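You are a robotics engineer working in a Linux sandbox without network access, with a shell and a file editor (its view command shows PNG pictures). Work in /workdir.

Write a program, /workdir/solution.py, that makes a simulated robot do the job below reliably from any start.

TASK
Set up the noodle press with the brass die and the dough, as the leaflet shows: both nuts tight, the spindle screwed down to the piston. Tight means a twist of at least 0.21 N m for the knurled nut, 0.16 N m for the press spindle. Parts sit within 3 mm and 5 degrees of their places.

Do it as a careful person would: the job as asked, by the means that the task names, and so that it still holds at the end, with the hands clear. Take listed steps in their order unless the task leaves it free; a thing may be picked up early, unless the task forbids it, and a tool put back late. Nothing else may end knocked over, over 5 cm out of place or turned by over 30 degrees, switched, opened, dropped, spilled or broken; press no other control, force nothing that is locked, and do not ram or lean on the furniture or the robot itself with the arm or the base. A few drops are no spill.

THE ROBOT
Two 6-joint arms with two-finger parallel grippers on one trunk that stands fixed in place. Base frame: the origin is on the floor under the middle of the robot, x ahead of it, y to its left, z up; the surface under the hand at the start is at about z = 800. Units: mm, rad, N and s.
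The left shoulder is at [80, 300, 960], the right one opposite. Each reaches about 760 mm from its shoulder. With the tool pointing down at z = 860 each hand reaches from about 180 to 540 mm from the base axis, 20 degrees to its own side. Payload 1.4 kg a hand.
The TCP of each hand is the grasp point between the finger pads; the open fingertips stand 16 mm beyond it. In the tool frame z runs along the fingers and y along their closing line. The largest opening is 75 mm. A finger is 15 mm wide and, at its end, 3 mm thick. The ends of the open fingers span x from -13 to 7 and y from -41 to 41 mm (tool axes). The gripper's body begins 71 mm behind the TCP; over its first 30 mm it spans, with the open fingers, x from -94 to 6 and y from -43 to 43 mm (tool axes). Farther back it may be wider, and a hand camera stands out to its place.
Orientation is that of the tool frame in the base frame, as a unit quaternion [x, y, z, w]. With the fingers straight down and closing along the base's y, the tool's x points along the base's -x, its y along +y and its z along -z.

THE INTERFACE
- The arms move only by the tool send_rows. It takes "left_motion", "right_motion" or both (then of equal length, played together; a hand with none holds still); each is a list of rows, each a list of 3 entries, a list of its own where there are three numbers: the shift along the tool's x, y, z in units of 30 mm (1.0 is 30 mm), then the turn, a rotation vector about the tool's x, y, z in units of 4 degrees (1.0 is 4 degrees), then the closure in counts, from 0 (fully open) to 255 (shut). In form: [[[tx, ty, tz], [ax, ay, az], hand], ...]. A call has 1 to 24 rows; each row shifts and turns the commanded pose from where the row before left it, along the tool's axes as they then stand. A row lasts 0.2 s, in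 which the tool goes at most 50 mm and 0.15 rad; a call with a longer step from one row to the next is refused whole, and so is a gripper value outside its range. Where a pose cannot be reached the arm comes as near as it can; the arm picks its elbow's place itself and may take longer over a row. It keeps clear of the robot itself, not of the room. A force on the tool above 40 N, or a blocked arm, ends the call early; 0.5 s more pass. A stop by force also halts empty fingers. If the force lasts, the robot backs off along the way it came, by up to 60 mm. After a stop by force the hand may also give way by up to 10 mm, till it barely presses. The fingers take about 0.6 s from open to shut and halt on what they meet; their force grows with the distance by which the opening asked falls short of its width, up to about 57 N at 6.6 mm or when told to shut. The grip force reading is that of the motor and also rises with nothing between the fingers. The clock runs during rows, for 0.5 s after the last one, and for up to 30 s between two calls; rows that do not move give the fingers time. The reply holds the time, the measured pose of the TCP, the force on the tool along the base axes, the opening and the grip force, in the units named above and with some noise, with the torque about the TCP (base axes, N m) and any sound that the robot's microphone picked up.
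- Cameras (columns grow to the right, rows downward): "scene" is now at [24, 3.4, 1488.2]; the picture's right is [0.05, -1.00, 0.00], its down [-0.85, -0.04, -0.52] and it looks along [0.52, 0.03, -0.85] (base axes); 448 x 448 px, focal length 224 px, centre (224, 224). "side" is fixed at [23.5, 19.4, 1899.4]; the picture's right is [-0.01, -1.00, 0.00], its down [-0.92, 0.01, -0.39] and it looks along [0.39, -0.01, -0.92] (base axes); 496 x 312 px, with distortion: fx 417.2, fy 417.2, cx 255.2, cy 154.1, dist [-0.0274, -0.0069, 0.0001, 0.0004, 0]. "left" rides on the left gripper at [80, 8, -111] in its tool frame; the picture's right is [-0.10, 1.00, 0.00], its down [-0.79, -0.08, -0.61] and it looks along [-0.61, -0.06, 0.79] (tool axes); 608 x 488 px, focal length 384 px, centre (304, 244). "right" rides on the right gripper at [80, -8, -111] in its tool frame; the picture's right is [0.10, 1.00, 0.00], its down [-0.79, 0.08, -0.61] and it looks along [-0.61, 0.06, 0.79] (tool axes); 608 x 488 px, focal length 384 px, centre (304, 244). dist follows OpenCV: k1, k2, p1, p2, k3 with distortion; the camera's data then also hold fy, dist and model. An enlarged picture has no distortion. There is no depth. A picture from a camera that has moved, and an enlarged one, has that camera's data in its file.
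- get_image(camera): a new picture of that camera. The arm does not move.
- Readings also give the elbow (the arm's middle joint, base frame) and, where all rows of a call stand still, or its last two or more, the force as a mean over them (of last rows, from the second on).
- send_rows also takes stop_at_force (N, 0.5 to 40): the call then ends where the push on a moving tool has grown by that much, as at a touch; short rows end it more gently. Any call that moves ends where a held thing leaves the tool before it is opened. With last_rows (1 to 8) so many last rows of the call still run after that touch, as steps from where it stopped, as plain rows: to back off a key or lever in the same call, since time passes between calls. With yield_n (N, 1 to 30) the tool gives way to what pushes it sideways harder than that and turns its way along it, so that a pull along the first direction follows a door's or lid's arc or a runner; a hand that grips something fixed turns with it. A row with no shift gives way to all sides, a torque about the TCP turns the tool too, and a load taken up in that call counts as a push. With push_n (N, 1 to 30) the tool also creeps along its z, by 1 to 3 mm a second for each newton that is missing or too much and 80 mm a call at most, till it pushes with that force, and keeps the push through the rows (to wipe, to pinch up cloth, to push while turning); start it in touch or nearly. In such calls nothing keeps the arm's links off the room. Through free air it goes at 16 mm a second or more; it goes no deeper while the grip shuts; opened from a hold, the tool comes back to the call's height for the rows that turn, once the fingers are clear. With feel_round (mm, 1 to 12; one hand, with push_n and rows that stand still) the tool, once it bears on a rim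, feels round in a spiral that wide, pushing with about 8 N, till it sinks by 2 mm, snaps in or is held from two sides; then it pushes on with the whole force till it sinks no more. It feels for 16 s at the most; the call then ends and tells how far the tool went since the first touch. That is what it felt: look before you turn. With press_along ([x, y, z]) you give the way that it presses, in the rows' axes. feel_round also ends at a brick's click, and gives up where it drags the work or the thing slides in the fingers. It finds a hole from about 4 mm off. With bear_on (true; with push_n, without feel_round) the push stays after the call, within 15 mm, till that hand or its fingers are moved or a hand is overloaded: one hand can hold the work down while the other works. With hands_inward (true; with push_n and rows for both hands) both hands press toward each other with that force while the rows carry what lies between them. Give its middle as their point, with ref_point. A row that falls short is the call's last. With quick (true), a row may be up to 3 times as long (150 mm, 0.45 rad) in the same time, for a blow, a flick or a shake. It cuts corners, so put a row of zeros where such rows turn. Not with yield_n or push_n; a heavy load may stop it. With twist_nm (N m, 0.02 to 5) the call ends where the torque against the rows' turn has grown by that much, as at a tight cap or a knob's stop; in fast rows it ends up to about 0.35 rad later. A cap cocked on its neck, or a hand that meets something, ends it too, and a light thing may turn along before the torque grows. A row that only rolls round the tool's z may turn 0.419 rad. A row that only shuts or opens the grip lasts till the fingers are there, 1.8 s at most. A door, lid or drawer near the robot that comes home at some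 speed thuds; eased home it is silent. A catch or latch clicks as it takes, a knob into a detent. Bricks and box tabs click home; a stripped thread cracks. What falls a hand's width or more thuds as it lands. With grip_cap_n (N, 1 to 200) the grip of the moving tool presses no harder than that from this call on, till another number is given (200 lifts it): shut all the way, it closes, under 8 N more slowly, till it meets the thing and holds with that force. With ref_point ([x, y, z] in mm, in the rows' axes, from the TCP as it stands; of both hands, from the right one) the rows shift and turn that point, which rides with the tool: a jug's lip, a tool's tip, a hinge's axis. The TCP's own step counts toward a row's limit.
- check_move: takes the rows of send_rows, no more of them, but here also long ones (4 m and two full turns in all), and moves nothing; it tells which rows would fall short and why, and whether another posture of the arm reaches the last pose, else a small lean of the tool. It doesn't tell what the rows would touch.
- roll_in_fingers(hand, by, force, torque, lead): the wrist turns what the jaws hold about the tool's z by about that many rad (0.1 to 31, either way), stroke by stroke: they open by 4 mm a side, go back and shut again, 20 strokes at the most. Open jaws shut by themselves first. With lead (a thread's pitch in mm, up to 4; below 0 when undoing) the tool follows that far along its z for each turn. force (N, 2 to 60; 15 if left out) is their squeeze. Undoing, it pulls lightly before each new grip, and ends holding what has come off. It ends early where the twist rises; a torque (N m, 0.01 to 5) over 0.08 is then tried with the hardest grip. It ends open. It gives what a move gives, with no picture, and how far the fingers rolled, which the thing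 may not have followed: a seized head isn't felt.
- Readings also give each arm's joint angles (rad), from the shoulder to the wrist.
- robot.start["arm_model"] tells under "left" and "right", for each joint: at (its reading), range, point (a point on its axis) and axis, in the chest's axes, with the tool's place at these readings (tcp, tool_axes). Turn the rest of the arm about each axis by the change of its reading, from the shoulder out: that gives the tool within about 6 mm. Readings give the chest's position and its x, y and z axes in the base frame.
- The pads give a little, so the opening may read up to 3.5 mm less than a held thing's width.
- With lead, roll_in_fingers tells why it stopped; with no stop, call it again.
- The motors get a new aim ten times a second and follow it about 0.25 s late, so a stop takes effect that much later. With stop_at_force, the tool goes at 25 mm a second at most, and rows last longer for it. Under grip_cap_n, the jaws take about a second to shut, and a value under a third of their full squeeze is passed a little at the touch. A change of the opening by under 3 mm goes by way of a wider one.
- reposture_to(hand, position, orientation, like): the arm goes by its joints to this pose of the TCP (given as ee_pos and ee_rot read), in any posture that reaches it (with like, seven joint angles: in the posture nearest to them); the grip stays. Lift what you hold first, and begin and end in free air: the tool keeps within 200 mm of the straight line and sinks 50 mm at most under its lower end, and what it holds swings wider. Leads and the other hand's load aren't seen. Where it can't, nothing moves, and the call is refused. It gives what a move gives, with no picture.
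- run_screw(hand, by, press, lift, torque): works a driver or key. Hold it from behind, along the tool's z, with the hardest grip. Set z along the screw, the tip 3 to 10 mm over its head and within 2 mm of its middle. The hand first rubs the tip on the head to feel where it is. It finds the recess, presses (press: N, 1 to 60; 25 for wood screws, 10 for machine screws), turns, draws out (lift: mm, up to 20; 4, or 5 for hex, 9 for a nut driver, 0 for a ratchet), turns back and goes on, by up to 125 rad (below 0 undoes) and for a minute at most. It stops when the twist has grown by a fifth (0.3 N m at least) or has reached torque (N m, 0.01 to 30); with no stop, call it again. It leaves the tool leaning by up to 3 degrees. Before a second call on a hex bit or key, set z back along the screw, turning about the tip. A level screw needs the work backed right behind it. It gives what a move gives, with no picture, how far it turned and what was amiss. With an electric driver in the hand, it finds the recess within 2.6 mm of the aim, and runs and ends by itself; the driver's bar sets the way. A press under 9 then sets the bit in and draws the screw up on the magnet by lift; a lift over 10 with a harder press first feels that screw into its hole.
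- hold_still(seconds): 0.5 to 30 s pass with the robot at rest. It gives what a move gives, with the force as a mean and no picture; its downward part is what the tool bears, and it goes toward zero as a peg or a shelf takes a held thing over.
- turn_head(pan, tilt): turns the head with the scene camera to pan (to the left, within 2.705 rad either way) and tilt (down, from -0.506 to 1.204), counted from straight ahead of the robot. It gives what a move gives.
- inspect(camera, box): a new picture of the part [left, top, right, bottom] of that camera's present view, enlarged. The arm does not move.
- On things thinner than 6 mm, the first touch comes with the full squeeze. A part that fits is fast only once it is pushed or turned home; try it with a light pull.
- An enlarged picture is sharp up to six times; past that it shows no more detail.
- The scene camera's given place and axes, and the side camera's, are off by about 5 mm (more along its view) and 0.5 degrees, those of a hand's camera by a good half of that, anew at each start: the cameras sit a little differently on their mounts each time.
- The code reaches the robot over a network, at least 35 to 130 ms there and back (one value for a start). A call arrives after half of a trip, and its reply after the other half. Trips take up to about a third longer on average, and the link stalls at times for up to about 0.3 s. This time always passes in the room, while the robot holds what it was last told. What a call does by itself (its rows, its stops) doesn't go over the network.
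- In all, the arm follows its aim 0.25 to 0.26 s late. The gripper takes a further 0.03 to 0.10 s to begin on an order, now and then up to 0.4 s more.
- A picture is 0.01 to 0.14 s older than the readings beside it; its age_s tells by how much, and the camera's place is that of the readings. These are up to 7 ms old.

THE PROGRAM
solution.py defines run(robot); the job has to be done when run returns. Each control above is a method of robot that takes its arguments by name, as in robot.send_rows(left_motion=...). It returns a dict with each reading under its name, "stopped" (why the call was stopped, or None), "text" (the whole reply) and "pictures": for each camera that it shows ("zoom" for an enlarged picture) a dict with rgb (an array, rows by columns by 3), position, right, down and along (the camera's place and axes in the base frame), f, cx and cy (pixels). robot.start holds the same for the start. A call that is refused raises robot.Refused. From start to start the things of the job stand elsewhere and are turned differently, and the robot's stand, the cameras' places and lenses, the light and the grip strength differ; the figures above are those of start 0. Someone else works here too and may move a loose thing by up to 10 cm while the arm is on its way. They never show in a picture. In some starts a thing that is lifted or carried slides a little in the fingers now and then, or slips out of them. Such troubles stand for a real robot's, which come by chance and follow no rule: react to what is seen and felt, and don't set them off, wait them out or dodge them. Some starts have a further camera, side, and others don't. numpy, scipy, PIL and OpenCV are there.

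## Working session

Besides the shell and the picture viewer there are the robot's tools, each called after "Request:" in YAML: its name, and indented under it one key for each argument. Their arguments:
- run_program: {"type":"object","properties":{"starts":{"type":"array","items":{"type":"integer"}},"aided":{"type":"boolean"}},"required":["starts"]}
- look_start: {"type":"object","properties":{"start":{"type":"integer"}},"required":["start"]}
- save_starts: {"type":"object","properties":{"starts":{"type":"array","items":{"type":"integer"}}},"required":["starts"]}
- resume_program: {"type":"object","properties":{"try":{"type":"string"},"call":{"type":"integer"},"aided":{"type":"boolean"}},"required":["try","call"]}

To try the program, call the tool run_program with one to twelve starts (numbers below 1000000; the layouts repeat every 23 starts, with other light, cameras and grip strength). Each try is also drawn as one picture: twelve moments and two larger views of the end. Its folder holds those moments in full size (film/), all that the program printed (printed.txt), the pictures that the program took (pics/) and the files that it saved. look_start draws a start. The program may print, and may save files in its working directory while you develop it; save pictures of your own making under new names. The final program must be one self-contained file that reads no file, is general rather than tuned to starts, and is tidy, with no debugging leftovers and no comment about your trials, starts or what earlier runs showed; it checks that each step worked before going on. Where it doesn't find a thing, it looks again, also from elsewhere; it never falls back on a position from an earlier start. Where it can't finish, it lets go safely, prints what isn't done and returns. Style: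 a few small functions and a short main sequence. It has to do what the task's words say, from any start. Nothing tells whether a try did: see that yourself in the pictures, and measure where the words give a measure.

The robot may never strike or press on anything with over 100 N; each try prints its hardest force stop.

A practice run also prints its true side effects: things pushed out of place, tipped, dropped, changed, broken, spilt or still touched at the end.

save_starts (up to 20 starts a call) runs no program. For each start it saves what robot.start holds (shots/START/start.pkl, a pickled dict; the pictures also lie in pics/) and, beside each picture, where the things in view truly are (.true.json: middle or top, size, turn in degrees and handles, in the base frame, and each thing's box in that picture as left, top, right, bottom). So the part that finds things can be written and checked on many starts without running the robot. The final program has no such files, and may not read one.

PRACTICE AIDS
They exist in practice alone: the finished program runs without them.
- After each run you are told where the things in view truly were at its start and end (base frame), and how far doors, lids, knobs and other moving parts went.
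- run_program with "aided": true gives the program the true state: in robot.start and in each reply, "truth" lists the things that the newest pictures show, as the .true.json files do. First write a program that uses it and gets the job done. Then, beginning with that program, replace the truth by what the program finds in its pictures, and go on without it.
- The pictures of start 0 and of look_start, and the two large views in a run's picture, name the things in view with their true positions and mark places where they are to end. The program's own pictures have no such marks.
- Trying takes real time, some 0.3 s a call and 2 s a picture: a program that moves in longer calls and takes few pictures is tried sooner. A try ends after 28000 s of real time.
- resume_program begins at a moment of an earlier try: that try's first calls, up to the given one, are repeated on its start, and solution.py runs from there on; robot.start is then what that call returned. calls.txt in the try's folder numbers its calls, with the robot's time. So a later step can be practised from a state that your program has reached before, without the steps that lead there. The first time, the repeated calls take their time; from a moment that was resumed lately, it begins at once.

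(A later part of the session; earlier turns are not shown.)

View /workdir/v/a.png

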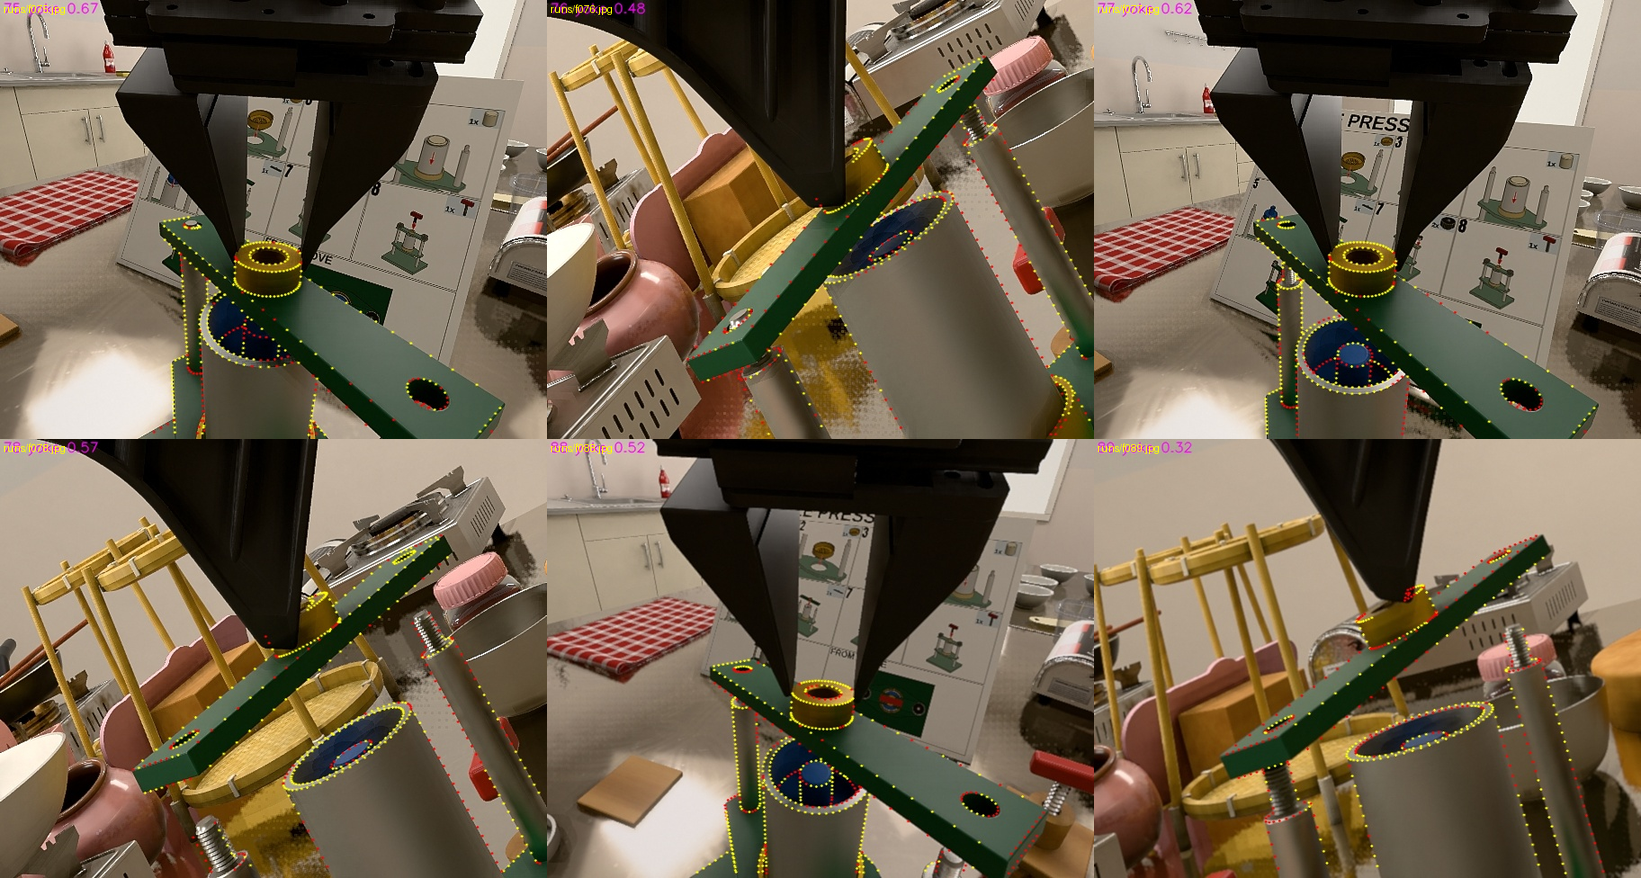

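```bash
cd /workdir; wc -l src/*.py; cat src/a_geometry.py src/b_parts.py src/c_belief.py
```

```text
  190 src/a_geometry.py
  105 src/b_parts.py
   99 src/c_belief.py
  289 src/d_vision.py
  270 src/e_arm.py
  176 src/f_cell.py
  147 src/g_find.py
  123 src/h_plan.py
  207 src/i_skills.py
  116 src/j_screw.py
  112 src/k_job.py
 1834 total
"""Sets up the noodle press: die, barrel, dough, piston, yoke, both nuts, spindle.

Every part has a small solid model. Its edges are matched in the pictures, and one Kalman
filter holds the poses of the parts together with the errors of the arms and the cameras.
The top of the press is too high for an upright tool, so the hands lean and turn the nuts
and the spindle in strokes about the thread's own axis.  Units: mm, rad, N.
"""
from collections import namedtuple
from functools import cached_property

import cv2
import numpy as np
from scipy.linalg import block_diag
from scipy.spatial import ConvexHull, Delaunay
from scipy.spatial.transform import Rotation

DEG = np.pi / 180
UP = np.array([0., 0., 1.])
TABLE = 800.
ORIGIN = np.array([400., 0., 900.])     # twists are taken about this point


class Failed(Exception):
    """A step that could not be done."""


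# ---------------------------------------------------------------- frames

def norm(v):
    return np.linalg.norm(v, axis=-1)


def rot(vector):
    return Rotation.from_rotvec(vector).as_matrix()


def rotvec(R):
    return Rotation.from_matrix(R).as_rotvec()


def frame(position=(0, 0, 0), R=np.eye(3)):
    T = np.eye(4)
    T[:3, :3], T[:3, 3] = R, position
    return T


def inv(T):
    return np.linalg.inv(T)


def apply(T, points):
    return np.asarray(points, float) @ np.swapaxes(T[..., :3, :3], -1, -2) + \
        (T[:3, 3] if T.ndim == 2 else T[:, None, :3, 3])


def turned(angle):
    return frame(R=rot(angle * UP))


def raised(T, height):
    return frame(height * UP) @ T


def heading(T):
    return np.arctan2(T[1, 0], T[0, 0])


def tilt(T):
    return np.arccos(np.clip(T[2, 2], -1, 1))


def between(A, B, share):
    turn = rotvec(B[:3, :3] @ A[:3, :3].T)
    return frame(A[:3, 3] + share * (B[:3, 3] - A[:3, 3]), rot(share * turn) @ A[:3, :3])


# ---------------------------------------------------------------- solids

def ring(x, radius, z):
    """Points and tangents along a level circle."""
    t = np.linspace(0, 2 * np.pi, 56 if radius > 10 else 20, endpoint=False)
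    return np.c_[x + radius * np.cos(t), radius * np.sin(t), z + 0 * t,
                 -np.sin(t), np.cos(t), 0 * t]


def line(a, b):
    """Points and tangents along a straight edge."""
    a, step = np.array(a, float), np.subtract(b, a)
    count = int(np.clip(norm(step) / 3, 3, 24))
    share = np.arange(1, count + 1)[:, None] / (count + 1)
    return np.c_[a + share * step, np.tile(step / norm(step), (count, 1))]


def cylinder_span(x, radius, start, way):
    """Where rays enter and leave an endless upright cylinder."""
    p, d = start[:, :2] - (x, 0), way[:, :2]
    a, b = (d * d).sum(1) + 1e-12, (p * d).sum(1)
    half = np.sqrt(np.maximum(b * b - a * ((p * p).sum(1) - radius ** 2), 0))
    return (-b - half) / a, (-b + half) / a


class Solid:
    """A convex body within planes and, if it has a radius, a cylinder; it may have bores."""

    def __init__(self, colour, planes, corners, outline, radius=0, x=0, bores=()):
        self.colour, self.planes, self.corners = colour, np.array(planes, float), corners
        self.outline, self.radius, self.x, self.bores = outline, radius, x, bores

    def edges(self, eye):
        if not self.radius:
            return self.outline
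        dx, dy = eye[0] - self.x, eye[1]
        side = np.arccos(min(1, self.radius / np.hypot(dx, dy)))
        low, high = self.corners[:, 2].min(), self.corners[:, 2].max()
        feet = [(self.x + self.radius * np.cos(t), self.radius * np.sin(t))
                for t in np.arctan2(dy, dx) + np.array([side, -side])]
        return self.outline + [line((*p, low), (*p, high)) for p in feet if high - low > 3]

    def blocks(self, start, way, length):
        rate = way @ self.planes[:, :3].T + 1e-12
        t = -(start @ self.planes[:, :3].T + self.planes[:, 3] + .05) / rate
        enter = np.where(rate < 0, t, 0).max(1).clip(0)
        leave = np.minimum(np.where(rate > 0, t, 1e4).min(1), length)
        if self.radius:
            first, last = cylinder_span(self.x, self.radius - .05, start, way)
            enter, leave = np.maximum(enter, first), np.minimum(leave, last)
        hit = leave - enter > .3
        for x, radius in self.bores:
            first, last = cylinder_span(x, radius + .05, start, way)
            hit &= (first > enter + .2) | (last < leave - .2)
        return hit

    def distance(self, points):
        depth = points @ self.planes[:, :3].T + self.planes[:, 3]
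        if self.radius:
            side = norm(points[..., :2] - (self.x, 0)) - self.radius
            depth = np.stack([depth.max(-1), side], -1)
        else:
            low, high = self.corners.min(0), self.corners.max(0)
            boxed = norm(np.maximum(np.maximum(low - points, points - high), 0))
            return np.where(boxed > 0, np.maximum(boxed, depth.max(-1)), depth.max(-1))
        return norm(depth.clip(0)) + depth.max(-1).clip(max=0)


class Bar(Solid):
    """A box with rounded edges; only its silhouette shows."""

    def __init__(self, colour, half, height, rounding):
        core = np.subtract(half, rounding)
        self.middle, self.rounding = height * UP, rounding
        outline = plate(colour, [core[:2]], height - core[2], height + core[2]).outline
        outline += [line(self.middle + core * (x, y, -1), self.middle + core * (x, y, 1))
                    for x in (-1, 1) for y in (-1, 1)]
        body = plate(colour, [core[:2] + rounding / 2], *height + np.array([-1, 1]) * (core[2] + rounding / 2))
        super().__init__(colour, body.planes, body.corners, outline)

    def edges(self, eye):
        found = []
        for edge in self.outline:
            outward = np.sign(edge[0, :3] - self.middle) * (1 - abs(edge[0, 3:]))
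            normal = np.cross(edge[0, 3:], edge[0, :3] - eye)
            normal *= np.sign(normal @ outward) / norm(normal)
            if (normal * outward > -1e-6).all():
                found.append(edge + np.r_[self.rounding * normal, 0, 0, 0])
        return found


def tube(colour, radius, low, high, bore=0, x=0, rims=(0, 1)):
    levels = [(low, high)[i] for i in rims]
    outline = [ring(x, r, z) for r in (radius, bore) if r for z in levels]
    corners = np.vstack([ring(x, radius, z)[::4, :3] for z in (low, high)])
    return Solid(colour, [(0, 0, 1, -high), (0, 0, -1, low)], corners, outline,
                 radius, x, [(x, bore)] if bore else [])


def plate(colour, quarter, low, high, bores=(), rims=(0, 1)):
    """A prism whose plan is the given quarter, mirrored both ways."""
    q = np.array(quarter, float)
    plan = np.r_[q, q[::-1] * (-1, 1), -q, q[::-1] * (1, -1)]
    levels = [(low, high)[i] for i in rims]
    outline = [ring(x, r, z) for x, r in bores for z in levels]
    for a, b in zip(plan, np.roll(plan, -1, 0)):
        outline += [line((*a, z), (*b, z)) for z in levels]
    return hull(colour, [(*p, z) for p in plan for z in (low, high)], outline, bores)


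def hull(colour, corners, outline=(), bores=()):
    planes = np.unique(ConvexHull(corners).equations.round(6), axis=0)
    return Solid(colour, planes, np.array(corners, float), list(outline), bores=bores)


# ---------------------------------------------------------------- the parts

POST, SHELF, SHOULDER, STUD = 68., 85., 174.3, 190.     # the stand: post distance and heights
FACE = [(-210, -96, 0), (210, -96, 0), (210, 55, 265), (-210, 55, 265)]     # of the leaflet


def cup(colour):
    return [tube(colour, 29.75, 6, 21, 27.5, rims=[1]), tube(colour, 29.75, 6, 9, rims=[0]),
            tube(colour, 23.5, 1.5, 6, rims=[]), tube(colour, 22.2, 0, 1.5, rims=[0])]


SHAPES = {
    'stand': [plate('green', [(89.3, 64.3)], 0, 15.8, rims=[1]),
              plate('green', [(80.8, 13.6), (20, 35.9)], SHELF - 7.5, SHELF, [(0, 24)])]
    + [solid for x in (-POST, POST) for solid in (
        tube('any', 6.95, 16, SHELF - 7.5, x=x, rims=[0]),
        tube('any', 6.95, SHELF, SHOULDER, x=x),
        tube('any', 3.8, SHOULDER, STUD, x=x, rims=[]))],
    'die': cup('brass'),
    'spare die': cup('any'),
    'barrel': [tube('any', 25.75, 0, 85, 22.65)],
    'dough': [tube('any', 21, 3, 45), tube('any', 18, 0, 48)],
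    'piston': [tube('blue', 21.8, 2, 14), tube('blue', 8, 14, 33.5), tube('blue', 20, 0, 2, rims=[])],
    'yoke': [plate('green', [(80.9, 13.9)], 0, 7.9, [(-POST, 4.8), (POST, 4.8)]),
             tube('brass', 13, 7.9, 18, 7.5)],
    'nut': [tube('black', 14.6, 5, 16, rims=[0]), tube('black', 13.9, 16, 16.8, 4.1, rims=[1]),
            tube('black', 10, 0, 5, rims=[])],
    'spindle': [Bar('red', (28, 8, 8), 76, 2.5), tube('thread', 5.3, 0, 68, rims=[])],
    'block': [plate('wood', [(40, 40)], 0, 12, rims=[1]), tube('wood', 18, 12, 45, 7.4)],
    'board': [plate('wood', [(35, 35)], 0, 8, rims=[1])],
    'leaflet': [hull('any', [(x, y, z) for x in (-210, 210) for y, z in ((-96, 0), (55, 265), (96, 0))],
                     [line(a, b) for a, b in zip(FACE, np.roll(FACE, 1, 0))])],
    'trunk': [plate('black', [(385, 172)], -100, 48)]
    + [hull('black', [(side * 300 + x, y, z) for x in (-60, 60) for y in (0, -135) for z in (0, 210)])
       for side in (-1, 1)],
}

# How to hold a part: the fingertips' height on it, its width there, the squeeze.
GRIPS = {'die': (8.5, 60, 35), 'barrel': (62, 52, 45), 'dough': (33, 42, 15), 'piston': (20, 16, 30),
         'yoke': (7.5, 26, 55), 'nut': (5.5, 29.5, 57), 'spindle': (67, 56, 50)}
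FALLEN_GRIPS = {'piston': (2, 44, 30), 'spindle': (28, 13, 40)}     # by the disc, by the thread

# Where a part goes, as heights on the stand: of its foot at first touch, at release and at rest.
FLOOR = SHELF + 3
SEATS = {'die': (SHELF, SHELF - 6, SHELF - 6), 'barrel': (SHELF + 15, FLOOR, FLOOR),
         'dough': (FLOOR + 85, FLOOR + 55, FLOOR), 'piston': (FLOOR + 85, FLOOR + 66, FLOOR + 48),
         'yoke': (STUD, SHOULDER, SHOULDER), 'nut': (STUD, STUD - 2, SHOULDER + 8),
         'spindle': (SHOULDER + 18, SHOULDER + 16, FLOOR + 82)}

# A thread's pitch, and the twist in N m that counts as tight.
THREADS = {'nut': (1.25, .21), 'spindle': (5., .16)}


def headings(first, last, step, pose=np.eye(4)):
    return [turned(angle * DEG) @ pose for angle in range(first, last, step)]


def lying(height, middle, angle=90):
    return frame((0, middle, height), rot([angle * DEG, 0, 0]))


# The ways in which things may rest on the table, apart from upright and round.
RESTS = {'stand': headings(0, 180, 5), 'yoke': headings(0, 180, 4), 'leaflet': headings(-130, -50, 2),
         'block': headings(0, 90, 6), 'board': headings(0, 90, 6), 'spindle': headings(0, 180, 9)}
TOPPLED = {'barrel': headings(0, 180, 9, lying(26, 42)), 'dough': headings(0, 180, 12, lying(21, 24)),
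           'spindle': headings(0, 360, 6, lying(7, 76)), 'piston': headings(0, 360, 12, lying(26, 8, 125))}

TIP = np.array([6.5, 0, 15.5])      # the fingers' lowest corner when the tool leans

# A finger in sections: tool z, near and far tool x, thickness.
FINGER = [(15.5, 6.5, -3, 3), (-8, 7, -23, 9), (-46, 8, -48, 26), (-70, 8, -92, 26)]


def hand_solids(opening):
    solids = [hull('black', [(x, y, z) for x in (8, -94) for y in (-62, 62) for z in (-62, -100)]),
              tube('black', 38, -250, -100, x=-42, rims=[])]
    for side in (-1, 1):
        for pair in zip(FINGER, FINGER[1:]):
            solids.append(hull('black', [(x, side * (opening / 2 + y), z)
                                         for z, near, far, thick in pair
                                         for x in (near + .7, far - .7) for y in (-.7, thick + .7)]))
    return solids


def finger_outline(opening):
    """The fingers' edges as the hand's own camera sees them."""
    inner = [(-8.3, 0, 13.1), (-25.2, 0, -10.4), (-46.2, 0, -42.4)]
    outer = [(6.3, 2.6, 13.1), (6.3, 7.1, -12.2), (6.3, 15.7, -32.4)]
    edges = [line(*(np.add(pair, (0, opening / 2, 0)) * (1, side, 1)))
             for side in (-1, 1) for run in (inner, outer) for pair in zip(run, run[1:])]
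    return [hull('black', np.r_[np.eye(3), [(0, 0, 0)]] - 500 * UP, edges)]


def hand_balls(opening, side):
    """Balls (x, y, z, radius) that fill the hand, its camera and its wrist."""
    levels = np.array([14, 8, 1, -8, -18, -30, -44, -58])
    near, far, thick = (np.interp(-levels, -np.array(FINGER)[:, 0], column)
                        for column in np.array(FINGER).T[1:])
    balls = [np.c_[x, way * (opening + thick) / 2, levels, thick / 2]
             for way in (-1, 1) for x in (near - thick / 2, far + thick / 2)]
    balls += [[(x, y, -84, 23)] for x in (-74, -12) for y in (-42, 0, 42)]
    return np.vstack(balls + [[(80, 8 * side, -114, 28), (45, 0, -120, 16), (-42, 0, -135, 45),
                               (55, 0, -72, 12), (32, 0, -40, 8)]])


# ---------------------------------------------------------------- what is known, and how well

class Belief:
    """One Gaussian over the values of all blocks (poses and arm errors)."""

    def __init__(self):
        self.blocks, self.cov = [], np.zeros((0, 0))

    def add(self, block, sigma):
        block.slots = np.arange(len(sigma)) + len(self.cov)
        self.blocks.append(block)
        self.cov = block_diag(self.cov, np.diag(np.square(sigma)))

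    def loosen(self, slots, root, keep=1.):
        self.cov[slots] *= np.reshape(keep, (-1, 1))
        self.cov[:, slots] *= keep
        self.cov[np.ix_(slots, slots)] += root @ root.T

    def root(self):
        scale = np.sqrt(np.diag(self.cov)) + 1e-12
        values, vectors = np.linalg.eigh(self.cov / np.outer(scale, scale))
        return scale[:, None] * (vectors * np.sqrt(values.clip(0)))[:, values > 1e-10]

    def values(self):
        return [block.value for block in self.blocks]

    def set(self, values, change=None):
        for block, value in zip(self.blocks, values):
            block.value = value if change is None else block.changed(value, change[block.slots])


def spread(across, along, lean=0., spin=0.):
    """Standard deviations of a pose in its own axes: two in mm, two in degrees."""
    return np.array([across, across, along, lean * DEG, lean * DEG, spin * DEG])


class Node:
    """An uncertain pose, given in the frame of its parent."""

    def __init__(self, belief, parent, value, sigma):
        self.belief, self.parent, self.value = belief, parent, value
        belief.add(self, sigma)

    @staticmethod
    def changed(value, change):
        return value @ frame(change[:3], rot(change[3:]))

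    def pose(self):
        return self.parent.pose() @ self.value if self.parent else self.value

    def jacobian(self):
        J = self.parent.jacobian() if self.parent else np.zeros((6, len(self.belief.cov)))
        T = self.pose()
        R = T[:3, :3]
        J[:, self.slots] = np.block([[R, np.cross(R.T, ORIGIN - T[:3, 3]).T], [0 * R, R]])
        return J

    def put(self, parent, pose, sigma):
        """Starts afresh from this pose in the base frame."""
        self.parent, self.value = parent, inv(parent.pose()) @ pose
        self.belief.loosen(self.slots, np.diag(sigma), keep=0.)

    def freedom(self):
        """Takes from a change of pose what a grip forbids: a held part slides only between the pads."""
        if not isinstance(self.parent, Arm):
            return np.eye(6)
        closing = np.outer(self.value[1, :3], self.value[1, :3])
        return block_diag(np.eye(3) - .85 * closing, .3 * np.eye(3) + .7 * closing)

    def loosen(self, sigma):
        self.belief.loosen(self.slots, self.freedom() * sigma)


class Part(Node):
    def __init__(self, belief, name, kind):
        super().__init__(belief, None, np.eye(4), np.zeros(6))
        self.name, self.kind, self.grip = name, kind, GRIPS.get(kind)
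        self.share, self.missed = 0., []    # how well it matched when found; where a hand missed it
        self.grasps = []                    # the hands and directions with which picking it up failed

    @property
    def solids(self):
        return SHAPES[self.kind]

    @property
    def known(self):
        return self.parent is not None

    def corners(self):
        return np.vstack([solid.corners for solid in self.solids])

    def middle(self):
        return apply(self.pose(), (self.corners().min(0) + self.corners().max(0)) / 2)

    def doubt(self):
        """Forgets where the part is, and makes that spot count less in the next search."""
        self.missed.append(self.middle())
        self.parent = None
```

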